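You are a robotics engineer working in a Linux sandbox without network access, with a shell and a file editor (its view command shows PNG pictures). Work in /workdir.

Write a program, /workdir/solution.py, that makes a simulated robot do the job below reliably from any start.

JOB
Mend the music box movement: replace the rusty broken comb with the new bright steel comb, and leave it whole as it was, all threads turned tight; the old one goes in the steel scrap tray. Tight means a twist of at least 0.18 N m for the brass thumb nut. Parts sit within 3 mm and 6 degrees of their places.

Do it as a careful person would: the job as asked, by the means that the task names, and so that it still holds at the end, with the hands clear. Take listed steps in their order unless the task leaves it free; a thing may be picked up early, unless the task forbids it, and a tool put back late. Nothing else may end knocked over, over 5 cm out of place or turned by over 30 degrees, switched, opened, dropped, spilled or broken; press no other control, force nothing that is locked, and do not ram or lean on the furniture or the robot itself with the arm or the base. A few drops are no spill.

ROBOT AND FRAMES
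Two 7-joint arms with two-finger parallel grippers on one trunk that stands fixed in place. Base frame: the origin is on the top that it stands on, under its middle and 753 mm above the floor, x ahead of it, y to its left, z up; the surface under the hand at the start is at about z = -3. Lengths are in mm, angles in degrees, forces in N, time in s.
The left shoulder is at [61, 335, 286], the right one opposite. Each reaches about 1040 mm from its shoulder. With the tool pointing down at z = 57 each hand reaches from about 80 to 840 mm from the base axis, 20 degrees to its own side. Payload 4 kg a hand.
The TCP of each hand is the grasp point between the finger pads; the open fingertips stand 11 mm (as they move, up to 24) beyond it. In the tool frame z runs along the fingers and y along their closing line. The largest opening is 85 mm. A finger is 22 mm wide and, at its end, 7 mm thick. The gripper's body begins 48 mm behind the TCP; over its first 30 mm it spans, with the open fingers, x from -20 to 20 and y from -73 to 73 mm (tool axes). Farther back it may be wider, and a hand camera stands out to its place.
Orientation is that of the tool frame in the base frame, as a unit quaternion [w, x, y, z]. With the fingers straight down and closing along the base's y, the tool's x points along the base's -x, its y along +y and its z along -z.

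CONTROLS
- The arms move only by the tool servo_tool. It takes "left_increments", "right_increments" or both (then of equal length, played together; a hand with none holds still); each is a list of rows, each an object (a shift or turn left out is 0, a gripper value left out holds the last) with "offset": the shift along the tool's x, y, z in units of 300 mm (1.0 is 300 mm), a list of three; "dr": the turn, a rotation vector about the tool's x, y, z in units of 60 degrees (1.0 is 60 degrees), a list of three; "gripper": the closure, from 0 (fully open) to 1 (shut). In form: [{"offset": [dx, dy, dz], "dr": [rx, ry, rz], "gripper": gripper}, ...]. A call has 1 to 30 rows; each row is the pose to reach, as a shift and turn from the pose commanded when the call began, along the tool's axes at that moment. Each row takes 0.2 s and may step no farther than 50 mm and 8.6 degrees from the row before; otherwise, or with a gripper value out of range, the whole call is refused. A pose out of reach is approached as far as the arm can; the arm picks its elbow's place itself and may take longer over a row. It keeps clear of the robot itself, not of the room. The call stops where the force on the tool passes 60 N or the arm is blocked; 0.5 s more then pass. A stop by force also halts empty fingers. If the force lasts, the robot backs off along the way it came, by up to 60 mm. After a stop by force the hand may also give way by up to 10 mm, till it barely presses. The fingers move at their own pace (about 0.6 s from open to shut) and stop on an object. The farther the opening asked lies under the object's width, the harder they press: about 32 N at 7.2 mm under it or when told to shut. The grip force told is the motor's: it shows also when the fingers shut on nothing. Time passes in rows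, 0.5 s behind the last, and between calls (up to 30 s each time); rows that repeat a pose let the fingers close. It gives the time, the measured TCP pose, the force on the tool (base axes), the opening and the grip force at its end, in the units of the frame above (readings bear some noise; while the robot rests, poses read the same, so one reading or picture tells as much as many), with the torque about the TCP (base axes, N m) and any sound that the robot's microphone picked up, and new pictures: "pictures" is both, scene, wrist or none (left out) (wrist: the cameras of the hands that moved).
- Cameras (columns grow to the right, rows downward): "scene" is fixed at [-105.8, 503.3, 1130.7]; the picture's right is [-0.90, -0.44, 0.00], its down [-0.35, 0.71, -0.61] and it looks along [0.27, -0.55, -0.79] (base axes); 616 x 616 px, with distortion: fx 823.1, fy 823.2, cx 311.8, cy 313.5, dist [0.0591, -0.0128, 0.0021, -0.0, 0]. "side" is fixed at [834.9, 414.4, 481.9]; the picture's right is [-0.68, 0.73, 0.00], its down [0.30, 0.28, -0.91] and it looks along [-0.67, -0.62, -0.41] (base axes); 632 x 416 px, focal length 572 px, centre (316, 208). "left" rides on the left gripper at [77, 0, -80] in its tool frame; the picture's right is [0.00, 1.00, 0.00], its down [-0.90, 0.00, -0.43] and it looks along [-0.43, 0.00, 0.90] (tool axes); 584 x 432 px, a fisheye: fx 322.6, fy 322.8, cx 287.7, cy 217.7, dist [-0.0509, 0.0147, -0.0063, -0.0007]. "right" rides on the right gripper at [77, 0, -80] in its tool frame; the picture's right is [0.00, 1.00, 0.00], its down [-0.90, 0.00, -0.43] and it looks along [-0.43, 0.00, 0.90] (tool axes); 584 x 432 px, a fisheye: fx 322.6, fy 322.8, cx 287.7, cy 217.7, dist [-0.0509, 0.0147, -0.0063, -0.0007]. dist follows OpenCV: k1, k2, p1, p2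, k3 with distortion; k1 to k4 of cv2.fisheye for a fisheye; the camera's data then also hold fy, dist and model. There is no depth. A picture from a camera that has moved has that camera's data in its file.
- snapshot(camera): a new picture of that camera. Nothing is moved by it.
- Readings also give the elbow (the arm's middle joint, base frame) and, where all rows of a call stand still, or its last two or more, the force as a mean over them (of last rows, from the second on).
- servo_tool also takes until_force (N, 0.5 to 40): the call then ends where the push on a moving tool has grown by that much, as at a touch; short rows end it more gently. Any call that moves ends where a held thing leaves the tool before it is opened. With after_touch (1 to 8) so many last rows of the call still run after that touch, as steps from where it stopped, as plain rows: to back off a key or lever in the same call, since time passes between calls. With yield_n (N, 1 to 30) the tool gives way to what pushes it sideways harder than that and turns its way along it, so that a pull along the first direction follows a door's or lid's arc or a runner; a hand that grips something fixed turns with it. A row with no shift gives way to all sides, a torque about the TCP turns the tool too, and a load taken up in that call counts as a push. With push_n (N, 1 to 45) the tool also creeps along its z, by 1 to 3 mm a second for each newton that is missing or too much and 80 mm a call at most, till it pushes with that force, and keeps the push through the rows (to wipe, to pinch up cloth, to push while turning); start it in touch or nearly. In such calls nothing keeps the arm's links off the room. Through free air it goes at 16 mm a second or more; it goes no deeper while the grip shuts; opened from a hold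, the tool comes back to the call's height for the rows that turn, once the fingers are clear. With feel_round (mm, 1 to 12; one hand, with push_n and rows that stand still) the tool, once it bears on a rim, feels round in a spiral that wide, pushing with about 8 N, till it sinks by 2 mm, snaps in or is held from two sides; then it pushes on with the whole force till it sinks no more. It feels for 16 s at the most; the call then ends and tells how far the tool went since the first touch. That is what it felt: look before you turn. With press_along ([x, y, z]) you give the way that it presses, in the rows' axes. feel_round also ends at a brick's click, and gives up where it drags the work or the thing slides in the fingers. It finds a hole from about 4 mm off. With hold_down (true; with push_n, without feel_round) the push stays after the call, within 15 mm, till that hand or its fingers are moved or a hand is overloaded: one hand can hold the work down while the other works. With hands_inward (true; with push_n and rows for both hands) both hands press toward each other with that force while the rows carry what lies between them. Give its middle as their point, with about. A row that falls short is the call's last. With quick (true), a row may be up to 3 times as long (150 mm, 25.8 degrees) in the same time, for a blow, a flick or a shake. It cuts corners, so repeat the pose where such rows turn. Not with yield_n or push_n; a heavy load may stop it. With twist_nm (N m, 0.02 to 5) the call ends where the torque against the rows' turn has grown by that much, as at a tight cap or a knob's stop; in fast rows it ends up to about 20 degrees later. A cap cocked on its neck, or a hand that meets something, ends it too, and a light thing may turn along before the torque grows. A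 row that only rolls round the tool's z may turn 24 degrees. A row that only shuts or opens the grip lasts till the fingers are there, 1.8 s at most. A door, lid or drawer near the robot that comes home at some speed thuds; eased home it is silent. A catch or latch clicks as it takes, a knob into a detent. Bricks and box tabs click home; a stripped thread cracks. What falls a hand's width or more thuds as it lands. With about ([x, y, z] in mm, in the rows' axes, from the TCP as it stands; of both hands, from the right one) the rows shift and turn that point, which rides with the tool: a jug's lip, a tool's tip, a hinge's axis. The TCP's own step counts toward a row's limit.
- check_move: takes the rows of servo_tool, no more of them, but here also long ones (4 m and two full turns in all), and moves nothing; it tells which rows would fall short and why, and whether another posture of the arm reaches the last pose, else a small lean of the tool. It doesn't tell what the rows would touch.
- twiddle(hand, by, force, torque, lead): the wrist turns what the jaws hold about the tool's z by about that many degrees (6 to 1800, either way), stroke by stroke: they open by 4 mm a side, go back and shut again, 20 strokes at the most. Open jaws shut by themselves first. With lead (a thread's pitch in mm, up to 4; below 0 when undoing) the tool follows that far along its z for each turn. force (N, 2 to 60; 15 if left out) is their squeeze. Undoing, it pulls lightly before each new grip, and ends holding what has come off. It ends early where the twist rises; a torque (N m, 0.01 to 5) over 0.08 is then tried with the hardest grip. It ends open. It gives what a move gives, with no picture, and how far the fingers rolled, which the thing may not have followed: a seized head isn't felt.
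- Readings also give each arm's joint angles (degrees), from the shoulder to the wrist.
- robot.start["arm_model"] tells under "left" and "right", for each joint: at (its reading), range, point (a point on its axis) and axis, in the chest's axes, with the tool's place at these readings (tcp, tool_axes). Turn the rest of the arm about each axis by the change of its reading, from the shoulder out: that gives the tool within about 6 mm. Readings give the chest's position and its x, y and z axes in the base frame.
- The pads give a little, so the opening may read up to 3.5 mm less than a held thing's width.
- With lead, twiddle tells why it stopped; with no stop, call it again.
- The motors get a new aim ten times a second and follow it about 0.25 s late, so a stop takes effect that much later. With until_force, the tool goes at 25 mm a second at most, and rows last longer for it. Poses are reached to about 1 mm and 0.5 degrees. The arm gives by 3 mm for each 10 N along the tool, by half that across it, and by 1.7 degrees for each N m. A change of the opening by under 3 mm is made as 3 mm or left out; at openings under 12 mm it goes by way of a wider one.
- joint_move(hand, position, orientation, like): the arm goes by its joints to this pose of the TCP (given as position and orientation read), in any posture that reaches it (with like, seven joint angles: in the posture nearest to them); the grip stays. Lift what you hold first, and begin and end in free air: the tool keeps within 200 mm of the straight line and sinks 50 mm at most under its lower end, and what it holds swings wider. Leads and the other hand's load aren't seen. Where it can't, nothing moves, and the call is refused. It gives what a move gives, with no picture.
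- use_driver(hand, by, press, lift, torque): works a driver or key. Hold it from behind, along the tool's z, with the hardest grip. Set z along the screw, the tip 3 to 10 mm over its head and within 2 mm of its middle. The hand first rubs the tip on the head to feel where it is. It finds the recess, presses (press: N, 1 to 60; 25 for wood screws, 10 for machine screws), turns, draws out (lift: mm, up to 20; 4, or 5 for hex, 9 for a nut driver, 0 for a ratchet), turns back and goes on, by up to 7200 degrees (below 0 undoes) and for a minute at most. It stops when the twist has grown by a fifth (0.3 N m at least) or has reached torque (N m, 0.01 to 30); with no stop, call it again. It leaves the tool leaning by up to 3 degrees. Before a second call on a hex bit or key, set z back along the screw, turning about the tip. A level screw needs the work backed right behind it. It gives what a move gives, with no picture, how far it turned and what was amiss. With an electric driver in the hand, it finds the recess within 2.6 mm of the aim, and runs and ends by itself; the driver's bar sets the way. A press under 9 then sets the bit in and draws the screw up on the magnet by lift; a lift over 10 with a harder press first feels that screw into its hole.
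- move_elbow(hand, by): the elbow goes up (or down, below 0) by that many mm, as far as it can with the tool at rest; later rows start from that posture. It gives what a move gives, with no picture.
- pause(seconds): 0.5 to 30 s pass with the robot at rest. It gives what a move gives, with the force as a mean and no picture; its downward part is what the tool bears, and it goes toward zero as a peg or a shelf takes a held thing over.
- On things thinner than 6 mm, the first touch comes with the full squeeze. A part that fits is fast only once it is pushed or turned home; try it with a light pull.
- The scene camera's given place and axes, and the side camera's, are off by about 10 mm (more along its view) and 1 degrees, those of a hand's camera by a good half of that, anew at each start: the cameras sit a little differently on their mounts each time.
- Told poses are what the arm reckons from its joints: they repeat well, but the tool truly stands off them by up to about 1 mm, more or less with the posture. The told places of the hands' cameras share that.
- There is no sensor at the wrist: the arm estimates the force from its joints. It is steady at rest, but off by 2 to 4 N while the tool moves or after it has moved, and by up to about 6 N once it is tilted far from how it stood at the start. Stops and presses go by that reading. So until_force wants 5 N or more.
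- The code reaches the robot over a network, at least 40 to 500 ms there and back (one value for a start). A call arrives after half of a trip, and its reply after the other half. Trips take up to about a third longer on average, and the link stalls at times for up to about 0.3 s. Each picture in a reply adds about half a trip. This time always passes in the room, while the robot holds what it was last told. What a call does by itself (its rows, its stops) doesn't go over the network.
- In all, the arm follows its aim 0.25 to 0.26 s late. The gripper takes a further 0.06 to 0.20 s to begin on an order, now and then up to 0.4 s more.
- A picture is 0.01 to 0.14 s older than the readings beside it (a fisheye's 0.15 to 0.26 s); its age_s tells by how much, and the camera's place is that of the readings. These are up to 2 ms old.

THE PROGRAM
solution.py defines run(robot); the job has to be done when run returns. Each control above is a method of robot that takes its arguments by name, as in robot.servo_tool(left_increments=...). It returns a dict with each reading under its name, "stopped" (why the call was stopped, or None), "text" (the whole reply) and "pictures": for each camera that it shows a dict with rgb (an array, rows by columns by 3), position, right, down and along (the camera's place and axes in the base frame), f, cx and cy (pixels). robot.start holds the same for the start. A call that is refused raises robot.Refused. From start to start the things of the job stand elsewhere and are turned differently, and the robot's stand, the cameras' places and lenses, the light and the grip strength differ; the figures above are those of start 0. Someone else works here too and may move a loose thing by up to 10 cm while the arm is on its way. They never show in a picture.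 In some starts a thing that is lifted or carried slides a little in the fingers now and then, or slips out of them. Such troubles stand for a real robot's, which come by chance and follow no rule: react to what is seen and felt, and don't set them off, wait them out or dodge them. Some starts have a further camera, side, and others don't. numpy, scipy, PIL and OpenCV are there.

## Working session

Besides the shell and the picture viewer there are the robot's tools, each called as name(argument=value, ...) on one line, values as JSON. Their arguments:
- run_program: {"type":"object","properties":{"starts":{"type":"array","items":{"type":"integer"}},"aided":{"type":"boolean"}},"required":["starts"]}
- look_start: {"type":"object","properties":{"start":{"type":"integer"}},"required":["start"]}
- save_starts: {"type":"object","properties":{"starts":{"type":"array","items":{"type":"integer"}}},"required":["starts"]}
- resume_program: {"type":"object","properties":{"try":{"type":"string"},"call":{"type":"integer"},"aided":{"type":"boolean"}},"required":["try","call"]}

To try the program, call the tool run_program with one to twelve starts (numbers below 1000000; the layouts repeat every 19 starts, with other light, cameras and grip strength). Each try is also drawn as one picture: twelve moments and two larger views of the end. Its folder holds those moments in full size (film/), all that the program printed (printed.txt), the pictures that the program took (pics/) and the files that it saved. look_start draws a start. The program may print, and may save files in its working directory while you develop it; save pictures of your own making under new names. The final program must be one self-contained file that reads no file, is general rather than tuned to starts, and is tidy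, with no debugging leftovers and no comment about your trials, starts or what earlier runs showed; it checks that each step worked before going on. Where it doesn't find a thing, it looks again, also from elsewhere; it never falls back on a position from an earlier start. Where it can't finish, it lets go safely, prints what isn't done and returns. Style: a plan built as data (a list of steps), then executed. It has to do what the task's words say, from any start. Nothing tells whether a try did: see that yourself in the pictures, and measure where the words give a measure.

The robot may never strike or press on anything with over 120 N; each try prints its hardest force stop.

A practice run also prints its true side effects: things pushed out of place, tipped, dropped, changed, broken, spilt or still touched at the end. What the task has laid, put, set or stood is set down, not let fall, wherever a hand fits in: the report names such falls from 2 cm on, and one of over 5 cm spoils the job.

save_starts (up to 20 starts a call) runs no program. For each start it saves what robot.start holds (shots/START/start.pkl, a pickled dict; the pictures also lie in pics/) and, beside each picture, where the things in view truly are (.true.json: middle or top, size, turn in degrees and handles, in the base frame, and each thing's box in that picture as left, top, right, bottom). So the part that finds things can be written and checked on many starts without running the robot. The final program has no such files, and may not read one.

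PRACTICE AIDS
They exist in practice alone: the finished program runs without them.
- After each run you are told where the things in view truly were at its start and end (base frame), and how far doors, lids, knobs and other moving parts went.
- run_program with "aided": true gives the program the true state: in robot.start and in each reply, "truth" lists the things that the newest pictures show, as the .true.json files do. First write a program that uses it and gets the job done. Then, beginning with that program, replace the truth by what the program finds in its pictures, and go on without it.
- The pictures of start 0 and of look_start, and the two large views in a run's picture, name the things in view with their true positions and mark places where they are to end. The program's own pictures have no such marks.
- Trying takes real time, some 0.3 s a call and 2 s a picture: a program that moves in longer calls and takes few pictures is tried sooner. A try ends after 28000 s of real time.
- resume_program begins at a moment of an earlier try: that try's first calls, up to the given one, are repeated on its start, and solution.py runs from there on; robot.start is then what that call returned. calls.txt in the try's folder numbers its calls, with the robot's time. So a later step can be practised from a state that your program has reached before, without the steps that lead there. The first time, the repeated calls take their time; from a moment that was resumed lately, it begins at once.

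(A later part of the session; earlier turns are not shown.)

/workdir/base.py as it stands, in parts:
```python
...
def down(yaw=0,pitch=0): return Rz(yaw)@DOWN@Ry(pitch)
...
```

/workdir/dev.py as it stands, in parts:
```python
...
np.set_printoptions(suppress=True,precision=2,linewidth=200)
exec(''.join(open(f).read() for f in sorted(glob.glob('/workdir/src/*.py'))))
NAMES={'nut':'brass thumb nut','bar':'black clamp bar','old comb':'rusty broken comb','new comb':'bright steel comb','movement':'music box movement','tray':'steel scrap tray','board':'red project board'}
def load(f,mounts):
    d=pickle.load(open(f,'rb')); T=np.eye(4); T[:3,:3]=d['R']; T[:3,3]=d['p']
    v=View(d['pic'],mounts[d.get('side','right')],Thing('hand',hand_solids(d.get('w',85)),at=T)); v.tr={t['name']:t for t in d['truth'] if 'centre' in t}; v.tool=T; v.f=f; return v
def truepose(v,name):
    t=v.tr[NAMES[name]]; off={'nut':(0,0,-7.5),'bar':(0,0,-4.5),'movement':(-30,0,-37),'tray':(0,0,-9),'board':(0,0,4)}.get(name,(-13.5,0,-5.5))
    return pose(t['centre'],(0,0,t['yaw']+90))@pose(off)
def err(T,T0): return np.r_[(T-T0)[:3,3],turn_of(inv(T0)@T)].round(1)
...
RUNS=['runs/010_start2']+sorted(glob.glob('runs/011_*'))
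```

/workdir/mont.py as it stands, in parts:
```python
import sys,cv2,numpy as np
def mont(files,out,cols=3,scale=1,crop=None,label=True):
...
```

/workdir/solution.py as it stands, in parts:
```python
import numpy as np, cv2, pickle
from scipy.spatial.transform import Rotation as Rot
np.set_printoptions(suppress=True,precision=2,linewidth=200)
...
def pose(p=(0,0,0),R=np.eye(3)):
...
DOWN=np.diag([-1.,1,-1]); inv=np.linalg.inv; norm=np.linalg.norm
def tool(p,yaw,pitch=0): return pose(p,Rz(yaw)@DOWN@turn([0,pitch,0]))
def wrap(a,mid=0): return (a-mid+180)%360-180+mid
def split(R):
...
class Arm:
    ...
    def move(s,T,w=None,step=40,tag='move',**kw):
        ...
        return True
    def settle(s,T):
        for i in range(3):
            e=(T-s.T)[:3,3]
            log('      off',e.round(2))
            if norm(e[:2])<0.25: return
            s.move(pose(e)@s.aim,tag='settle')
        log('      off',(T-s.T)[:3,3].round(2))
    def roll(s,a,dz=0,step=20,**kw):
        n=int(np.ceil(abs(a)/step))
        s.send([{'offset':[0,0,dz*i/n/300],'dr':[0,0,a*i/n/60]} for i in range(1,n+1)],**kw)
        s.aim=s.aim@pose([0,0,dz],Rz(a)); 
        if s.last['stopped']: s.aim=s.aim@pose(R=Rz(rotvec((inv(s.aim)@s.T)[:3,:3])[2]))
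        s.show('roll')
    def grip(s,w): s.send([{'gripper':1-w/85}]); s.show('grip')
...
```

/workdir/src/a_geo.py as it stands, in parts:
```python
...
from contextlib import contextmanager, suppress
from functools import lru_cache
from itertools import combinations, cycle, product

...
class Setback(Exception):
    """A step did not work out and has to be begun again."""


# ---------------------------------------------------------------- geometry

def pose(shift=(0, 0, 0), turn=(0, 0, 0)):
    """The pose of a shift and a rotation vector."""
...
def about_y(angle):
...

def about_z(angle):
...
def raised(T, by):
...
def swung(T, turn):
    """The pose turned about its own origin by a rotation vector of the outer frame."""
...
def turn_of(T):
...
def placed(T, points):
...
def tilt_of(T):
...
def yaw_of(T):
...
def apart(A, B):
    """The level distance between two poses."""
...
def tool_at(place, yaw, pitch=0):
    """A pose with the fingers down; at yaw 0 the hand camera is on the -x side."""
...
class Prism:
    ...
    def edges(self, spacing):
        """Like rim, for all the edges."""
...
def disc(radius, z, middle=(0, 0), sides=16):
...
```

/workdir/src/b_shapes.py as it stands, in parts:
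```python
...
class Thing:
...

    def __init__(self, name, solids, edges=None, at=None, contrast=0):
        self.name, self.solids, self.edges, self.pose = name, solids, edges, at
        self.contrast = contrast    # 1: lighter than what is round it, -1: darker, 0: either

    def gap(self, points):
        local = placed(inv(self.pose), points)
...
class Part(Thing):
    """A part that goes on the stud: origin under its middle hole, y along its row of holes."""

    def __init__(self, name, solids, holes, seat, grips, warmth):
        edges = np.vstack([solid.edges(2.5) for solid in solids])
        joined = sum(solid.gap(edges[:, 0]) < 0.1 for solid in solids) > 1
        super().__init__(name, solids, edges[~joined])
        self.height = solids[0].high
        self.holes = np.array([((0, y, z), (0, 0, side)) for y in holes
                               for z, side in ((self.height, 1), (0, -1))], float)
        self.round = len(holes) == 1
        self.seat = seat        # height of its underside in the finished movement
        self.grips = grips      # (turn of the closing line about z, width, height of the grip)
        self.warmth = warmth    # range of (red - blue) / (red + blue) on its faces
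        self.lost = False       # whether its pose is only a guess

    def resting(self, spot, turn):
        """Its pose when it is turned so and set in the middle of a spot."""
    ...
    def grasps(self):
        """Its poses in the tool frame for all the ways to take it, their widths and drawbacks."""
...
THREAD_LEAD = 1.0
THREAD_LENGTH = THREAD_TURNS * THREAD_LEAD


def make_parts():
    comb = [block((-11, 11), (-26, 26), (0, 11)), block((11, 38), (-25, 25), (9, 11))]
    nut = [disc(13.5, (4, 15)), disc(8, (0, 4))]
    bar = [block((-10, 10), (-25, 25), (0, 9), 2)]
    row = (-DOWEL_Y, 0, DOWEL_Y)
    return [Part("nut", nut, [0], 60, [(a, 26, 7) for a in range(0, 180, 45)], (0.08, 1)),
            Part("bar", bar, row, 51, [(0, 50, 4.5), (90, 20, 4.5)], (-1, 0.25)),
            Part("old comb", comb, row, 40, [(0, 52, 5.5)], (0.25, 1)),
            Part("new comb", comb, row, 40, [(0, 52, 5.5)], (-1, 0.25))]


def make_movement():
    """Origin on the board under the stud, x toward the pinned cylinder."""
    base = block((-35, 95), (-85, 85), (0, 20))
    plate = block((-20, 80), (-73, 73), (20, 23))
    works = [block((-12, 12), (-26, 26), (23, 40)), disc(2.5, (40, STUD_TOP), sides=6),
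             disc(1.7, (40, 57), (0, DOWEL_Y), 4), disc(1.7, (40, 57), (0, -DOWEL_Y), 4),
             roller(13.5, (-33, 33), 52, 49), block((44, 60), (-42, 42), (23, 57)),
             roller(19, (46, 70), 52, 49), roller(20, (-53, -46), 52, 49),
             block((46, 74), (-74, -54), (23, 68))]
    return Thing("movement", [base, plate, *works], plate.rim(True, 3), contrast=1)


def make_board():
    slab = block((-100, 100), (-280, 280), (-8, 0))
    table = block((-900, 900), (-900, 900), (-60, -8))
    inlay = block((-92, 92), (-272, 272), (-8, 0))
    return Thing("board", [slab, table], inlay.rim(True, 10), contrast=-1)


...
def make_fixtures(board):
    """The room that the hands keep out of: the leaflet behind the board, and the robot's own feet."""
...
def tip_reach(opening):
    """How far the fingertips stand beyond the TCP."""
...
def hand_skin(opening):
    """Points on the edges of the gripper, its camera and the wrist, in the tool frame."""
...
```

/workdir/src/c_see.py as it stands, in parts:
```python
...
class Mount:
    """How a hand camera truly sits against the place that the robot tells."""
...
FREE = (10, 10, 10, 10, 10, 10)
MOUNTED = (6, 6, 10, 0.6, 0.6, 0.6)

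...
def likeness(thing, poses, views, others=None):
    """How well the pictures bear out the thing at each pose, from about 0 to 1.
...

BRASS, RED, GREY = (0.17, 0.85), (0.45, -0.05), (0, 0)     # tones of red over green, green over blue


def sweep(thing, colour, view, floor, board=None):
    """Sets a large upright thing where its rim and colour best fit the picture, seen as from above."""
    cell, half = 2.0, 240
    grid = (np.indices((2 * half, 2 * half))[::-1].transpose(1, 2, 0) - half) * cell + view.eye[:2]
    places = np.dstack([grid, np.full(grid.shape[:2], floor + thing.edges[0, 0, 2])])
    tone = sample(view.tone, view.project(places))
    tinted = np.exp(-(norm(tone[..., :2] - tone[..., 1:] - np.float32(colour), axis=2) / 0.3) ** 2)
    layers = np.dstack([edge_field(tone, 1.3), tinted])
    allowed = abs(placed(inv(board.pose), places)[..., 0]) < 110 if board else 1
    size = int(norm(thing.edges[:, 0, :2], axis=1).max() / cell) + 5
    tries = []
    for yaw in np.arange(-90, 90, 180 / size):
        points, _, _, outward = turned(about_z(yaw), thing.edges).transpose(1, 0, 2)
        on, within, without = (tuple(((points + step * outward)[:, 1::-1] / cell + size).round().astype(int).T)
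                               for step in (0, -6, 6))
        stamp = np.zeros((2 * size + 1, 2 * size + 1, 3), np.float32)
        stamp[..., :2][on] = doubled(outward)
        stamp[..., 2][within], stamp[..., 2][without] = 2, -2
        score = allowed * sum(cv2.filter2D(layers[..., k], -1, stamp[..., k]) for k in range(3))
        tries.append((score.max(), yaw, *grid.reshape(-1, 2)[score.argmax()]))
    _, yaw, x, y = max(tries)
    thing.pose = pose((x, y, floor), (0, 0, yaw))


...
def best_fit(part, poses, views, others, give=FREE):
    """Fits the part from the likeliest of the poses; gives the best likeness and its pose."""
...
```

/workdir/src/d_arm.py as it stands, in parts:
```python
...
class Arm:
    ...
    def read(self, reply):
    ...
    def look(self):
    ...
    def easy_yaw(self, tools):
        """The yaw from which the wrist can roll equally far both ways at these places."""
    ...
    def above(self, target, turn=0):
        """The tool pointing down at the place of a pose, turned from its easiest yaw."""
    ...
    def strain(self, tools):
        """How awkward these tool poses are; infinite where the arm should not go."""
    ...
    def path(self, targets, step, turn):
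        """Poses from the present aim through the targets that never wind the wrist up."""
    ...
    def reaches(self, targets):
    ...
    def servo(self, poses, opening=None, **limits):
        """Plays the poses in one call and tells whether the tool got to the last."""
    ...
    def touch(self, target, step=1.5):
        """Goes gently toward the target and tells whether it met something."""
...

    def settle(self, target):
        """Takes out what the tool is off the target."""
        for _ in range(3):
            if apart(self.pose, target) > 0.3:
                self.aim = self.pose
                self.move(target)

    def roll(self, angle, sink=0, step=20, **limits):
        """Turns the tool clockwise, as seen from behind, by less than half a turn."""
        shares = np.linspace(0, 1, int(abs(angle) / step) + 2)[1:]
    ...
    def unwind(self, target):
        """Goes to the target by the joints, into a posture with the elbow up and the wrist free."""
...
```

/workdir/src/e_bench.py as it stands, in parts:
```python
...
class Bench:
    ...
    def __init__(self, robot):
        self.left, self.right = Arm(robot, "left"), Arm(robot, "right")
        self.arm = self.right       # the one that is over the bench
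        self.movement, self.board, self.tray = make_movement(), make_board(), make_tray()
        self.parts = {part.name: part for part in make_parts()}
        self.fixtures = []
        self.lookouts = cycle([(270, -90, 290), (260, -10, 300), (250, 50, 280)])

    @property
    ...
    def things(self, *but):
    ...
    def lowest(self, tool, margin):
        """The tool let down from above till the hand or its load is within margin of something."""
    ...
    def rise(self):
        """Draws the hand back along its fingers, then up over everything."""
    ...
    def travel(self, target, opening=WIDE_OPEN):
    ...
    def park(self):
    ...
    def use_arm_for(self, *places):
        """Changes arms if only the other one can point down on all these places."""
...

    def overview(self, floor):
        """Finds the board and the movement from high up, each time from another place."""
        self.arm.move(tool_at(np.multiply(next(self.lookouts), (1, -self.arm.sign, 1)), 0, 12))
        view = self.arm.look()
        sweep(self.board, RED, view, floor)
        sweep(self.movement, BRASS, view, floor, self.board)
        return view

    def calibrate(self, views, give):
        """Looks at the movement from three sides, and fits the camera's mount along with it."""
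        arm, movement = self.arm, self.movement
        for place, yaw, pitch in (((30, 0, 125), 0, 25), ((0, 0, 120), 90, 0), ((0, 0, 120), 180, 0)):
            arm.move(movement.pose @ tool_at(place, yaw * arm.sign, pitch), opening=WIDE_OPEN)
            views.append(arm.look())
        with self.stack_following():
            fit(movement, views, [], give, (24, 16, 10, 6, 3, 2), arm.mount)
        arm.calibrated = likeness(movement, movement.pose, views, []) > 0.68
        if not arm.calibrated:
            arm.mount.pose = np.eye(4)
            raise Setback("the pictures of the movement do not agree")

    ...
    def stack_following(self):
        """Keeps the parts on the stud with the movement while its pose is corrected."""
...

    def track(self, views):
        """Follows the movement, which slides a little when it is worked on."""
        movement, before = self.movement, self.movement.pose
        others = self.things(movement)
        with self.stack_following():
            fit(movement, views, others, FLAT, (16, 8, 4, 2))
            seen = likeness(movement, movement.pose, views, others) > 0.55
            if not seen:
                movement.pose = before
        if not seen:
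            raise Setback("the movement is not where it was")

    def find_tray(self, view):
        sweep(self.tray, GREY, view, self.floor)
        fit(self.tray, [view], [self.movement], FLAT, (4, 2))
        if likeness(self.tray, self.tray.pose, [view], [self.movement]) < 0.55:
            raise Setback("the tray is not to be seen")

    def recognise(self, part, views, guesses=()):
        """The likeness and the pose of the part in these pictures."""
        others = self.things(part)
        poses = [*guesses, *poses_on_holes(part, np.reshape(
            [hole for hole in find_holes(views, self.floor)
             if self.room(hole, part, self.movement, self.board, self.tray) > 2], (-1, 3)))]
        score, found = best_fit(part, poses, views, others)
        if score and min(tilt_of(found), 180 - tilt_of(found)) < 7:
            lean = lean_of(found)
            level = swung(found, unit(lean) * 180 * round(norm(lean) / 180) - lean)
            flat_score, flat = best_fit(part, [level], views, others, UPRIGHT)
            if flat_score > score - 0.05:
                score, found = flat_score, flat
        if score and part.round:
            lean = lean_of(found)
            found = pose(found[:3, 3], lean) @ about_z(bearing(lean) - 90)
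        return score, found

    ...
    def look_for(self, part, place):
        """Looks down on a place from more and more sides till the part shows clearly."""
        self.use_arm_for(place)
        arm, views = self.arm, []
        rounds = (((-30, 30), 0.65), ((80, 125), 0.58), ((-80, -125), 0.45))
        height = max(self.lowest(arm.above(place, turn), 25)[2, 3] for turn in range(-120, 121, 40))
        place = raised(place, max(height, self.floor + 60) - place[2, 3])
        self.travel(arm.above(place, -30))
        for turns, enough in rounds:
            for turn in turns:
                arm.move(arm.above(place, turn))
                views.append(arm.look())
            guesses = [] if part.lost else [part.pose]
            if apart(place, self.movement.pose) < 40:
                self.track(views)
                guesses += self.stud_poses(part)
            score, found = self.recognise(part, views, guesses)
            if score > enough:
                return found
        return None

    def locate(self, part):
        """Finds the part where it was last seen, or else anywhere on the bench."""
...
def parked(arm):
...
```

```bash
cd /workdir && cat > ed.py <<'E'
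def sub(f,a,b):
    f='/workdir/src/'+{'a':'a_geo','b':'b_shapes','c':'c_see','d':'d_arm','e':'e_bench','f':'f_job'}[f]+'.py'
    s=open(f).read(); assert s.count(a)==1,(f,a,s.count(a)); open(f,'w').write(s.replace(a,b))
def swap(f,start,end,b):
    f='/workdir/src/'+{'a':'a_geo','b':'b_shapes','c':'c_see','d':'d_arm','e':'e_bench','f':'f_job'}[f]+'.py'
    s=open(f).read(); assert s.count(start)==1,(start,s.count(start)); i=s.index(start); j=s.index(end,i+len(start)) if end else len(s); open(f,'w').write(s[:i]+b+s[j:])
E
python - <<'E'
from ed import *
swap('d','    def settle(','    def roll','''    def settle(self, target):
        """Goes to the target and takes out what the tool stays off it."""
        for _ in range(3):
            self.move(target, step=10)
            if apart(self.pose, target) < 0.35:
                return
            self.aim = self.pose

''')
swap('e','    def track(','    def find_tray','''    def track(self, thing, views):
        """Follows the movement or the tray over a short way."""
        before, others = thing.pose, self.things(thing)
        with self.stack_following():
            fit(thing, views, others, FLAT, (12, 6, 3, 2))
            self.adrift = likeness(thing, thing.pose, views, others) < 0.5
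            if self.adrift:
                thing.pose = before
        if self.adrift:
            raise Setback(f"the {thing.name} is not where it was")

''')
sub('e','self.track(views)','self.track(self.movement, views)')
sub('e','''        self.fixtures = []
''','''        self.fixtures = []
        self.adrift = False         # whether the movement or the tray has to be found anew
''')
swap('e','    def overview(','    def calibrate','''    def overview(self):
        """A picture from high up, each time from another place."""
        self.arm.move(tool_at(np.multiply(next(self.lookouts), (1, -self.arm.sign, 1)), 0, 12))
        return self.arm.look()

    def find_large(self, thing, view, floor, give=FLAT):
        """Finds the board, the movement or the tray in an overview."""
        others = [] if thing is self.movement or self.movement.pose is None else [self.movement]
        before = thing.pose
        sweep(thing, view, floor, self.board if thing is self.movement else None)
        fit(thing, [view], others, give, (6, 3, 2))
        if likeness(thing, thing.pose, [view], others) < 0.45:
            thing.pose = before
            raise Setback(f"the {thing.name} is not to be seen")

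''')
swap('e','    def find_tray(','    def recognise','')
sub('c','''BRASS, RED, GREY = (0.17, 0.85), (0.45, -0.05), (0, 0)     # tones of red over green, green over blue


def sweep(thing, colour, view''','''def sweep(thing, view''')
sub('c','np.float32(colour)','np.float32(thing.tint)')
sub('b','at=None, contrast=0):','at=None, contrast=0, tint=(0, 0)):')
sub('b','''-1: darker, 0: either
''','''-1: darker, 0: either
        self.tint = tint            # its tones of red over green and of green over blue
''')
sub('b','plate.rim(True, 3), contrast=1)','plate.rim(True, 3), contrast=1, tint=(0.17, 0.85))')
sub('b','contrast=-1)','contrast=-1, tint=(0.45, -0.05))')
E
cat > src/f_job.py <<'E'


# ---------------------------------------------------------------- handling

PLAY = 12       # how much wider than a part the fingers open
TIGHT = 0.24    # twist (N m) to which the nut is turned


class Handler(Bench):
    """Takes parts, carries them and puts them down."""

    def free_spots(self, part):
        """Free places on the board and their drawbacks, the best first."""
        spots = []
        for x, y in product(range(-70, 71, 20), range(-240, 241, 20)):
            spot = self.board.pose @ pose((x, y, 0))
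            room = self.room(raised(spot, 5)[:3, 3], part, self.board)
            if room > 35 and apart(spot, pose(self.arm.shoulder)) > 300:
                spots.append((spot, 0.1 * apart(spot, self.movement.pose) + max(60 - room, 0)))
        return sorted(spots, key=lambda spot: spot[1])

    def ways_to_lie(self, part, spots, tilts):
        """Poses of the part on the spots, tipped about a grip's closing line, and their drawbacks."""
        return [(part.resting(spot, about_z(yaw) @ about_y(tilt) @ about_z(-turn)), drawback + 2.5 * abs(tilt))
                for (spot, drawback), yaw, tilt in product(spots, range(0, 360, 30), tilts)
                for turn, _, _ in part.grips[:None if tilt else 1]]

    def easiest(self, part, goals, most_tilt):
        """The best hold, width and goal for which the hand is free both to take and to put."""
        arm, held = self.arm, part is self.arm.load
        holds, widths, drawbacks = (arm.hold[None], [arm.width], 0) if held else part.grasps()

        def free(tool, width):
            return all(self.room(placed(tool, hand_skin(round(opening))), part) > 0.7
                       for opening in (width, width + PLAY + 2))

        takes = part.pose @ inv(holds)
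        free_to_take = lru_cache(maxsize=None)(lambda k: held or free(takes[k], widths[k]))
        drawbacks = drawbacks + arm.strain(takes)
        usable = np.flatnonzero(np.isfinite(drawbacks))
        tools, choices = inv(holds[usable]), []
        for n, (goal, drawback) in enumerate(goals):
            puts = goal @ tools
            costs = drawback + drawbacks[usable] + arm.strain(puts)
            good = np.isfinite(costs) & (tilt_of(puts @ DOWN) < most_tilt)
            choices += [(cost, k, n) for cost, k in zip(costs[good], usable[good])]
        choices = ((k, goals[n][0], goals[n][0] @ inv(holds[k])) for _, k, n in sorted(choices) if free_to_take(k))
        choices = (choice for choice in islice(choices, 3000) if free(choice[2], widths[choice[0]]))
        for k, goal, put in islice(choices, 40):
            if arm.reaches([takes[k], raised(put, 60), put]):
                return holds[k], widths[k], goal
        return None

    def choose(self, part, goals, most_tilt):
        """Like easiest; failing that, a way to put the part down so that it lies better."""
        choice = self.easiest(part, goals, most_tilt)
        for tilts in ((0, -15, 15, -28, 28), (-90, 90, -105, 105), (180,)):
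            choice = choice or self.easiest(part, self.ways_to_lie(part, self.free_spots(part)[:12:2], tilts), 90)
        if not choice:
            raise Setback(f"the hand finds no way to take the {part.name}")
        return choice

    def take(self, part, hold, width):
        arm, on_stud = self.arm, self.on_stud(part)
        self.travel(part.pose @ inv(hold) @ pose((0, 0, -30)), width + PLAY)
        if on_stud:
            self.track(self.movement, [arm.look()])
        else:
            score, found = best_fit(part, [part.pose], [arm.look()], self.things(part), NUDGE)
            if score < 0.35:
                raise Setback(f"the {part.name} is not where it was")
            part.pose = found
        target = part.pose @ inv(hold)
        arm.settle(target @ pose((0, 0, -18)))
        arm.touch(target, step=3)
        short = (inv(arm.pose) @ target)[:3, 3]
        if norm(short) < 4:
            arm.grip(0)
        if abs(arm.opening - width) > 4:
            arm.grip(width + PLAY)
            part.lost = True
            raise Setback(f"the fingers missed the {part.name}")
        arm.load, arm.hold, arm.width = part, pose(short * (1, 0, 1)) @ hold, width
        if on_stud:
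            self.draw_off()

    def draw_off(self):
        """Lifts the load off the stud and sees that the movement does not come along."""
        arm, part, start = self.arm, self.arm.load, self.arm.aim
        for height in (7, max(self.floor + STUD_TOP + 8 - part.pose[2, 3], 10)):
            arm.move(raised(start, height), step=3)
            probe = copy(self.movement)
            fit(probe, [arm.look()], [part], FREE, (16, 8, 4, 2))
            if probe.pose[2, 3] > self.floor + 4:
                arm.touch(start)
                self.release()
                raise Stuck(f"the {part.name} does not come off the stud")

    def carry(self, goal):
        """Brings the load over the goal, keeping it low over whatever lies on the way."""
        arm = self.arm
        way = [self.lowest(tool, 10) for tool in (arm.aim, *arm.path([goal @ inv(arm.hold)], 12, 8))]
        heights = maximum_filter1d([tool[2, 3] for tool in way], 3)
        arm.move(*(raised(tool, z - tool[2, 3]) for tool, z in zip(way, heights)), step=15)

    def check_hold(self, view):
        """Measures how the load sits in the fingers, where it may have slid."""
        arm, part = self.arm, self.arm.load
        slid = [arm.pose @ pose((x, 0, z)) @ swung(arm.hold, (0, pitch, 0))
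                for x, z, pitch in product((-3, -1.5, 0, 1.5, 3), range(-4, 9, 2), range(-12, 13, 4))]
        score, found = best_fit(part, slid, [view], [], IN_HAND)
        if score > 0.5:
            arm.hold, part.pose = inv(arm.pose) @ found, found

    def release(self):
        self.arm.load = None
        self.arm.grip(self.arm.width + PLAY)

    def set_down(self, goal):
        arm = self.arm
        if apart(goal, self.tray.pose) < 40:
            self.track(self.tray, [arm.look()])
        if not arm.touch(raised(goal @ inv(arm.hold), -15)):
            raise Setback(f"nothing bears the {arm.load.name}")
        self.release()

    def slip_on(self, goal):
        """Lowers the load over the stud till it rests at the height of the goal."""
        arm, part, local = self.arm, self.arm.load, inv(self.movement.pose) @ goal
        view = arm.look()
        self.check_hold(view)
        self.track(self.movement, [view])
        goal = self.movement.pose @ local
        arm.settle(raised(goal, self.floor + STUD_TOP + 3 - goal[2, 3]) @ inv(arm.hold))
        for tries in range(4):
            if tries:
                arm.servo([arm.aim] * 3, push_n=6, feel_round=3, press_along=(-arm.aim[2, :3]).tolist())
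            touched = arm.touch(raised(arm.aim, goal[2, 3] - 6 - part.pose[2, 3]), step=2)
            if touched and part.pose[2, 3] < goal[2, 3] + 3:
                self.release()
                part.pose = goal
                return
        raise Setback(f"the {part.name} does not go over the stud")

    def shift(self, part, arrived, goals, most_tilt=90):
        """Moves the part, by way of free spots if need be, till it is found to have arrived."""
        for _ in range(5):
            if part is not self.arm.load:
                if part.lost or not self.on_stud(part):
                    self.locate(part)
                if arrived():
                    return
            hold, width, goal = self.choose(part, goals(), most_tilt)
            if part is not self.arm.load:
                self.take(part, hold, width)
            self.carry(goal)
            (self.slip_on if apart(goal, self.movement.pose) < 20 else self.set_down)(goal)
        raise Setback(f"the {part.name} does not come to lie where it should")

    def reach_round_nut(self):
        """Brings the open fingers down on both sides of the nut on the stud."""
        nut = self.parts["nut"]
        self.use(self.right)
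        self.travel(self.arm.above(raised(nut.pose, 60)), NUT_WIDTH + PLAY)
        self.track(self.movement, [self.arm.look()])
        if self.arm.touch(self.arm.above(raised(nut.pose, NUT_GRIP)), step=3):
            raise Setback("the fingers do not get round the nut")

    def turn_nut(self, angle, press=0):
        """One stroke, clockwise above 0. With press (mm) it grips hard and gives the twist held."""
        arm, nut = self.arm, self.parts["nut"]
        wound = wrap(yaw_of(arm.aim @ DOWN) - arm.easy_yaw(arm.aim))
        if abs(wound - angle) > 90:
            arm.roll(wound - np.copysign(STROKE / 2, angle))
        arm.move(tool_at(raised(nut.pose, NUT_GRIP)[:3, 3], yaw_of(arm.aim @ DOWN)))
        arm.grip(0 if press else NUT_WIDTH - 4)
        if abs(arm.opening - NUT_WIDTH) > 3:
            raise Setback("the fingers missed the nut")
        height = nut.pose[2, 3] - self.floor - nut.seat
        sink = height - np.clip(height - THREAD_LEAD * angle / 360, 0, THREAD_LENGTH)
        if press:
            arm.move(raised(arm.aim, -press))
        arm.roll(angle, sink, step=3 if press else 20)
        nut.pose = raised(nut.pose, -sink)
        held = press and arm.twist()
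        arm.grip(NUT_WIDTH + PLAY)
        held -= press and arm.twist()
        self.track(self.movement, [arm.look()])
        return held


# ---------------------------------------------------------------- the job

class Job(Handler):
    """The steps of the plan. Each may be begun again after a setback."""

    def clear_the_view(self):
        for arm in (self.left, self.right):
            x, y, z = arm.aim[:3, 3]
            arm.move(tool_at((x, y, max(z, 330)), 0), tool_at((330, 0.8 * y, 340), 0))
        self.left.unwind(parked(self.left))
        self.right.unwind(tool_at((270, -90, 300), 0))

    def survey(self):
        """Finds the movement, feels the height of its nut, and finds the board and the tray."""
        arm, movement, nut = self.arm, self.movement, self.parts["nut"]
        views = [self.overview()]
        for thing in (self.board, movement):
            self.find_large(thing, views[0], 0, UPRIGHT)
        self.calibrate(views, UPRIGHT)
        on_nut = movement.pose @ tool_at((0, 0, nut.seat + nut.height + tip_reach(0)), 180)
        arm.grip(0)
        arm.move(raised(on_nut, 9))
        if not arm.touch(raised(on_nut, -9), step=1) or arm.pose[2, 3] > on_nut[2, 3] + 6:
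            raise Setback("the nut is not felt where it was seen")
        movement.pose = raised(movement.pose, arm.pose[2, 3] - on_nut[2, 3])
        self.rise()
        fit(movement, views, [], FLAT, (10, 6, 3, 2), arm.mount)
        whole = copy(movement)
        whole.edges = np.vstack([movement.edges, disc(13.5, (0, nut.seat + nut.height)).rim(True, 1)])
        fit(whole, views, [], FLAT, (3, 2), arm.mount)
        movement.pose = whole.pose
        for thing in (self.board, self.tray):
            self.find_large(thing, views[0], self.floor)
        for part in self.parts.values():
            part.pose = raised(movement.pose, part.seat)
        spare = self.parts["new comb"]
        spare.lost = True
        self.fixtures = make_fixtures(self.board)
        score, found = self.recognise(spare, views)
        spare.pose = found if score > 0.4 else self.board.pose @ pose((-50, 180, 0))

    def find(self, name):
        self.locate(self.parts[name])

    def loosen_nut(self):
        """Breaks the nut free, pressing down so that the movement stays put."""
        self.reach_round_nut()
        yaw, press, loosened = yaw_of(self.movement.pose), 1.5, 0
        while loosened < 60:
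            self.turn_nut(-15, press)
            dragged = wrap(yaw_of(self.movement.pose) - yaw)
            loosened += 15
            if dragged > 8:
                self.turn_nut(dragged, 0.1)
                press, loosened = press + 1.5, 0
            if press > 5:
                raise Setback("the movement turns along with the nut")

    def unscrew_nut(self):
        nut, strokes = self.parts["nut"], int(360 * THREAD_TURNS / STROKE) + 1
        for _ in range(6):
            if nut.lost or nut is self.arm.load:
                return
            self.reach_round_nut()
            for _ in range(strokes):
                self.turn_nut(-STROKE)
            self.arm.grip(0)
            self.arm.load, self.arm.hold, self.arm.width = nut, inv(self.arm.pose) @ nut.pose, NUT_WIDTH
            with suppress(Stuck):
                self.draw_off()
            strokes = 4
        raise Setback("the nut does not come off")

    def lay_aside(self, name):
        part = self.parts[name]
        self.shift(part, lambda: placed(part.pose, part.edges[:, 0])[:, 2].min() < self.floor + 8,
                   lambda: self.ways_to_lie(part, self.free_spots(part)[:4], (0,)))

    def scrap(self, name):
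        part = self.parts[name]

        def in_tray():
            points = placed(inv(self.tray.pose) @ part.pose, part.edges[:, 0])
            return (abs(points).max(0) < (50, 55, 22)).all()

        def goals():
            if part is not self.arm.load:
                self.use_arm_for(part.pose, self.tray.pose)
                self.travel(self.arm.above(raised(self.tray.pose, CLEAR)))
                self.track(self.tray, [self.arm.look()])
            return self.ways_to_lie(part, [(raised(self.tray.pose, 4), 0)], (0, 180))

        self.shift(part, in_tray, goals)

    def put_on(self, name):
        part = self.parts[name]
        rest = part.seat + THREAD_LENGTH * part.round

        def goals():
            return [(raised(self.movement.pose, rest) @ twin, drawback) for twin, drawback in part.twins]

        def in_place():
            return self.on_stud(part) and any(
                abs(goal[2, 3] - part.pose[2, 3]) < 3 and tilt_of(inv(goal) @ part.pose) < 6
                and (part.round or abs(yaw_of(inv(goal) @ part.pose)) < 6) for goal, _ in goals())

        self.shift(part, in_place, goals, most_tilt=10)

    def run_nut_down(self):
        """Turns the nut down with a light grip till it is near its seat."""
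        nut = self.parts["nut"]
        self.reach_round_nut()
        while (nut.pose[2, 3] - self.floor - nut.seat) / THREAD_LEAD * 360 > STROKE:
            self.turn_nut(STROKE)

    def tighten_nut(self):
        self.reach_round_nut()
        yaw, twist = yaw_of(self.movement.pose), 0
        for _ in range(70):
            dragged = wrap(yaw - yaw_of(self.movement.pose))
            twist = self.turn_nut(6 if twist > 0.14 else 12, 1.5 + np.clip(dragged, 0, 6) / 3)
            if twist > TIGHT:
                return
            if dragged > 10:
                break
        raise Setback("the nut does not get tight")

    def withdraw(self):
        """Puts down what is still held, and takes the hand away."""
        if self.arm.load:
            with suppress(Setback):
                goal = self.choose(self.arm.load, [], 90)[2]
                self.carry(goal)
            with suppress(Setback):
                self.arm.touch(raised(self.arm.aim, self.floor - self.arm.aim[2, 3]), step=2)
            self.release()
        if self.movement.pose is not None:
            self.park()

    def recover(self):
        """Gets the hand out of the work, and finds the large things anew if they have shifted."""
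        if not self.fixtures:
            return
        arm = self.arm
        if not arm.load:
            arm.grip(arm.opening + 6)
        self.rise()
        if self.adrift:
            view = self.overview()
            with self.stack_following():
                self.find_large(self.movement, view, self.floor)
            self.find_large(self.tray, view, self.floor)
            self.adrift = False

    def carry_out(self, action, *arguments):
        """Does a step, beginning again after setbacks, and tells whether it worked."""
        for attempt in range(7):
            try:
                if attempt:
                    self.recover()
                action(self, *arguments)
                return True
            except (Setback, self.arm.robot.Refused) as setback:
                print(f"Setback: {setback}")
        return False


PLAN = [
    ("clear the view", Job.clear_the_view),
    ("find the movement and the tray", Job.survey),
    ("find the new comb", Job.find, "new comb"),
    ("loosen the thumb nut", Job.loosen_nut),
    ("unscrew the thumb nut", Job.unscrew_nut),
    ("lay the thumb nut aside", Job.lay_aside, "nut"),
    ("lay the clamp bar aside", Job.lay_aside, "bar"),
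    ("put the old comb in the scrap tray", Job.scrap, "old comb"),
    ("fit the new comb", Job.put_on, "new comb"),
    ("fit the clamp bar", Job.put_on, "bar"),
    ("put the thumb nut on", Job.put_on, "nut"),
    ("run the thumb nut down", Job.run_nut_down),
    ("tighten the thumb nut", Job.tighten_nut),
]


def run(robot):
    job = Job(robot)
    for index, (_, *step) in enumerate(PLAN):
        if not job.carry_out(*step):
            print("Not done:", "; ".join(task for task, *_ in PLAN[index:]))
            break
    else:
        print("The comb is replaced and the nut is tight.")
    job.carry_out(Job.withdraw)
E
python - <<'E'
from ed import *
sub('a','from functools','from copy import copy\nfrom functools')
sub('a','cycle, product','cycle, islice, product')
sub('a','from scipy.spatial','from scipy.ndimage import maximum_filter1d\nfrom scipy.spatial')
sub('a','''has to be begun again."""
''','''has to be begun again."""


class Stuck(Setback):
    """A part does not come off the stud."""
''')
sub('c','''MOUNTED =''','''NUDGE = (1, 1, 0, 0, 0, 1)
IN_HAND = (1, 1, 1, 0.5, 0.5, 0.5)
MOUNTED =''')
sub('b','holes, seat, grips, warmth):','holes, seat, grips, twins, warmth):')
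sub('b','''        self.warmth = warmth ''','''        self.twins = twins      # (pose in its own frame in which it fits as well, drawback)
        self.warmth = warmth ''')
swap('b','    return [Part("nut"','\n\ndef make_movement','''    spun = [(about_z(yaw), 0) for yaw in range(0, 360, 30)]
    same = spun[:1]
    reversed_ = [(swung(pose((0, 0, 4.5)), turn) @ pose((0, 0, -4.5)), 50) for turn in 180 * np.eye(3)]
    return [Part("nut", nut, [0], 60, [(turn, NUT_WIDTH, 7) for turn in range(0, 180, 45)], spun, (0.08, 1)),
            Part("bar", bar, row, 51, [(0, 50, 4.5), (90, 20, 4.5)], same + reversed_, (-1, 0.25)),
            Part("old comb", comb, row, 40, [(0, 52, 5.5)], same, (0.25, 1)),
            Part("new comb", comb, row, 40, [(0, 52, 5.5)], same, (-1, 0.25))]
''')
sub('b','''THREAD_LENGTH = THREAD_TURNS * THREAD_LEAD
''','''THREAD_LENGTH = THREAD_TURNS * THREAD_LEAD
NUT_WIDTH = 26
''')
sub('f','''TIGHT = 0.24 ''','''NUT_GRIP = 29   # height of the TCP over the nut's underside while the nut is turned
STROKE = 175
TIGHT = 0.24 ''')
E
cat > dbg.py <<'E'


# ================================================================ practice logging (not in the final file)
import pickle as _pk, time as _tm, traceback as _tb
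np.set_printoptions(suppress=True, precision=1, linewidth=200)
_LOG = open('log.txt', 'w'); _S = {'t': 0, 'n': 0, 'tr': {}, 'job': None, 'calls': 0}
_N = {'nut':'brass thumb nut','bar':'black clamp bar','old comb':'rusty broken comb','new comb':'bright steel comb','movement':'music box movement','tray':'steel scrap tray','board':'red project board'}
def _log(*a): print('%6.1f' % _S['t'], *a, file=_LOG, flush=True)
def _err(thing, T=None):
    T = thing.pose if T is None else T
    if T is None: return 'None'
    c = placed(T, {'nut':(0,0,7.5),'bar':(0,0,4.5),'movement':(30,0,37),'tray':(0,0,9),'board':(0,0,-4)}.get(thing.name,(13.5,0,5.5)))[0]
    s = '%s at%s y%.0f t%.0f' % (thing.name, c, yaw_of(T), tilt_of(T)); t = _S['tr'].get(_N[thing.name])
    if t: s += ' ERR%s y%.0f (t%s)' % (c - t['centre'], wrap(yaw_of(T) - t['yaw'] - 90), t.get('tilt'))
    return s
class _R:
    def __init__(s, r): s.r = r; s.start = r.start; s.Refused = r.Refused
    def __getattr__(s, name):
        def f(**kw):
            _S['calls'] += 1
            r = getattr(s.r, name)(**kw); _S['t'] = r.get('time_s', _S['t'])
            for t in r.get('truth') or []:
                if 'centre' in t: _S['tr'][t['name']] = t
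            side = kw.get('hand') or kw.get('camera') or ('left' if 'left_increments' in kw else 'right')
            ex = ' | '.join(l for l in r['text'].split('\n') if not l.startswith(('time_s','left_','right_','chest','left joints','right joints')) and 'stops so far' not in l and 'as much as' not in l)
            if name == 'snapshot':
                a = getattr(_S['job'], side); _S['n'] += 1; p = dict(r['pictures'][side]); p['rgb'] = cv2.imencode('.png', p['rgb'])[1]; j = _S['job']
                _pk.dump({'pic': p, 'truth': list(_S['tr'].values()), 'p': a.pose[:3,3], 'R': a.pose[:3,:3], 'w': a.opening, 'side': side, 'mount': a.mount.pose, 'poses': {t.name: t.pose for t in (j.movement, j.board, j.tray, *j.parts.values())}, 'lost': [q.name for q in j.parts.values() if q.lost], 'hold': a.hold, 'load': a.load and a.load.name}, open('v%03d.pkl' % _S['n'], 'wb'))
                _log('   . look', _S['n'])
            elif name == 'check_move': _log('   . check', ex[:200])
            elif name == 'pause': _S.setdefault('tz', []).append(r['right_ft_torque'][2])
            else:
                q = r[side+'_orientation']; T = pose(r[side+'_position'], Rotation.from_quat(q[1:]+q[:1]).as_rotvec(degrees=True))
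                _log('   .', side[0], '#%d' % _S['calls'], T[:3,3], 'y%.0f t%.0f' % (yaw_of(T@DOWN), tilt_of(T@DOWN)), 'F', np.array(r[side+'_contact_force']), 'w', r[side+'_gripper_width'], 'J', np.round(r[side+'_joint angles']).astype(int), *[k for k in kw if k in ('until_force','feel_round','like')], ex[:160])
            return r
        return f
def _wrap(cls, name, after=None, before=None):
    f = getattr(cls, name)
    def g(self, *a, **k):
        if before: _log(name, before(self, *a))
        t0 = _tm.process_time()
        try: r = f(self, *a, **k)
        except Setback as e:
            if not getattr(e, 'seen', 0): e.seen = 1; _log('SETBACK in', name, e)
            raise
        if after: _log(name, after(self, r, *a), '(%.0fs)' % (_tm.process_time() - t0))
        return r
    setattr(cls, name, g)
def _hold(h): return '%s p%.1f' % (h[:3,3], np.degrees(np.arctan2(h[0,2], -h[2,2])))
_wrap(Job, 'carry_out', None, lambda s, f, *a: '==== %s %s #%d' % (f.__name__, a, _S['calls']))
_wrap(Job, 'track', lambda s, r, t, v: '%s L%.2f' % (_err(t), likeness(t, t.pose, v, s.things(t))))
_wrap(Job, 'find_large', lambda s, r, t, v, *a: '%s L%.2f' % (_err(t), likeness(t, t.pose, [v], [])))
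_wrap(Job, 'calibrate', lambda s, r, v, g: '%s L%.2f mount %s %s' % (_err(s.movement), likeness(s.movement, s.movement.pose, v, []), s.arm.mount.pose[:3,3], turn_of(s.arm.mount.pose)))
_wrap(Job, 'recognise', lambda s, r, p, v, *a: '%s v%d-%d %.2f %s' % (p.name, _S['n']-len(v)+1, _S['n'], r[0], r[1] is not None and _err(p, r[1])))
_wrap(Job, 'choose', lambda s, r, p, *a: '%s hold %s w%d goal %s t%.0f' % (p.name, _hold(r[0]), r[1], (inv(s.movement.pose) @ r[2])[:3,3], tilt_of(r[2])))
_wrap(Job, 'check_hold', lambda s, r, v: 'v%d %s %s L%.2f' % (_S['n'], _hold(s.arm.hold), _err(s.arm.load), likeness(s.arm.load, s.arm.load.pose, [v], [])), lambda s, v: _hold(s.arm.hold) + ' ' + _err(s.arm.load))
_wrap(Job, 'turn_nut', lambda s, r, *a: '%s twist %.3f %s nut %s mv %s' % (np.array(a), r, _S.pop('tz', ''), *[(_S['tr'].get(_N[n]) or {}).get('yaw') for n in ('nut', 'movement')]))
_wrap(Job, 'release', None, lambda s: s.arm.load and '%s h%.1f' % (_err(s.arm.load), s.arm.load.pose[2,3] - s.floor))
for _n in ('take', 'carry', 'slip_on', 'set_down', 'draw_off', 'locate', 'shift', 'reach_round_nut', 'recover'): _wrap(Job, _n)
_init = Job.__init__
def _i(self, robot): _S['job'] = self; _init(self, robot)
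Job.__init__ = _i
_run = run
def run(robot):
    try: _run(_R(robot))
    except Exception: _log(_tb.format_exc()); raise
E
cat > build.py <<'E'
import glob,sys
s=''.join(open(f).read() for f in sorted(glob.glob('/workdir/src/*.py')))
for f in sys.argv[1:]: s+=open(f).read()
open('/workdir/solution.py','w').write(s); compile(s,'solution.py','exec'); print(len(s.split('\n')),'lines')
E
python - <<'E'
s=open('/workdir/dev.py').read()
s=s.replace("d=pickle.load(open(f,'rb')); T=","d=pickle.load(open(f,'rb'))\n    if d['pic']['rgb'].ndim<3: d['pic']['rgb']=cv2.imdecode(d['pic']['rgb'],1)\n    if mounts is None: mounts={d['side']:Mount()}; mounts[d['side']].pose=d['mount']\n    T=").replace('def load(f,mounts):','def load(f,mounts=None):').replace('v.f=f;','v.f=f; v.d=d;')
open('/workdir/dev.py','w').write(s)
E
cat > t7.py <<'E'
from dev import *
cal=pickle.load(open('v/cal.pkl','rb'))
for d in RUNS[1:]:
    ms={'left':Mount(),'right':Mount()}
    for k in ms: ms[k].pose=cal[d][0][k]
    o=[]
    for n,mk,f,give in (('tray',make_tray,'tray_h',FLAT),('tray',make_tray,'old_d',FLAT),('movement',make_movement,'u3',FLAT),('movement',make_movement,'t3',FLAT),('movement',make_movement,'new_h2',FLAT),('movement',make_movement,'nut_h',FREE),('movement',make_movement,'bar_g',FREE),('movement',make_movement,'old_g',FREE)):
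        v=load(f'{d}/{f}.pkl',ms); t=mk(); T=t.pose=truepose(v,n); fit(t,[v],[],give,(12,6,3,2)); e=err(t.pose,T)
        o.append('%s %.2f %s'%(f,likeness(t,t.pose,[v],[]),e[2] if give is FREE else round(norm(e[:2]),1)))
    print(d[9:],' | '.join(o))
E
python t7.py; python build.py dbg.py
```

```text
start0 tray_h 0.73 0.2 | old_d 0.88 0.1 | u3 0.87 1.7 | t3 0.86 1.3 | new_h2 0.92 1.7 | nut_h 0.88 -0.3 | bar_g 0.87 0.0 | old_g 0.92 0.5
start1 tray_h 0.72 0.5 | old_d 0.91 1.2 | u3 0.89 0.4 | t3 0.72 0.3 | new_h2 0.93 0.7 | nut_h 0.87 -0.4 | bar_g 0.86 0.2 | old_g 0.90 0.6
start11 tray_h 0.71 0.3 | old_d 0.86 0.6 | u3 0.87 1.3 | t3 0.84 0.5 | new_h2 0.93 2.0 | nut_h 0.90 -1.0 | bar_g 0.89 0.5 | old_g 0.84 1.4
start14 tray_h 0.75 0.9 | old_d 0.81 0.5 | u3 0.90 0.1 | t3 0.84 1.1 | new_h2 0.92 0.7 | nut_h 0.89 -1.2 | bar_g 0.89 0.1 | old_g 0.93 0.2
start16 tray_h 0.71 0.5 | old_d 0.89 0.1 | u3 0.89 0.5 | t3 0.68 1.1 | new_h2 0.92 0.5 | nut_h 0.88 -0.4 | bar_g 0.84 0.1 | old_g 0.85 3.6
start4 tray_h 0.71 0.9 | old_d 0.89 0.4 | u3 0.88 1.1 | t3 0.70 0.5 | new_h2 0.63 0.9 | nut_h 0.87 -1.0 | bar_g 0.84 -0.1 | old_g 0.75 1.2
start6 tray_h 0.93 0.2 | old_d 0.90 0.8 | u3 0.91 1.2 | t3 0.73 0.8 | new_h2 0.72 1.8 | nut_h 0.92 -1.1 | bar_g 0.88 0.5 | old_g 0.70 1.8
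start9 tray_h 0.74 1.2 | old_d 0.91 2.2 | u3 0.91 0.1 | t3 0.71 0.5 | new_h2 0.92 1.0 | nut_h 0.90 -0.9 | bar_g 0.88 0.4 | old_g 0.93 0.5
1328 lines
```

```bash
cd /workdir && python - <<'E'
from ed import *
sub('f','for height in (7, max(self.floor + STUD_TOP + 8 - part.pose[2, 3], 10)):','for height in (10, max(self.floor + STUD_TOP + 8 - part.pose[2, 3], 12)):')
sub('f','self.floor + 4:','self.floor + 6:')
E
python build.py dbg.py
```

```text
1328 lines
```

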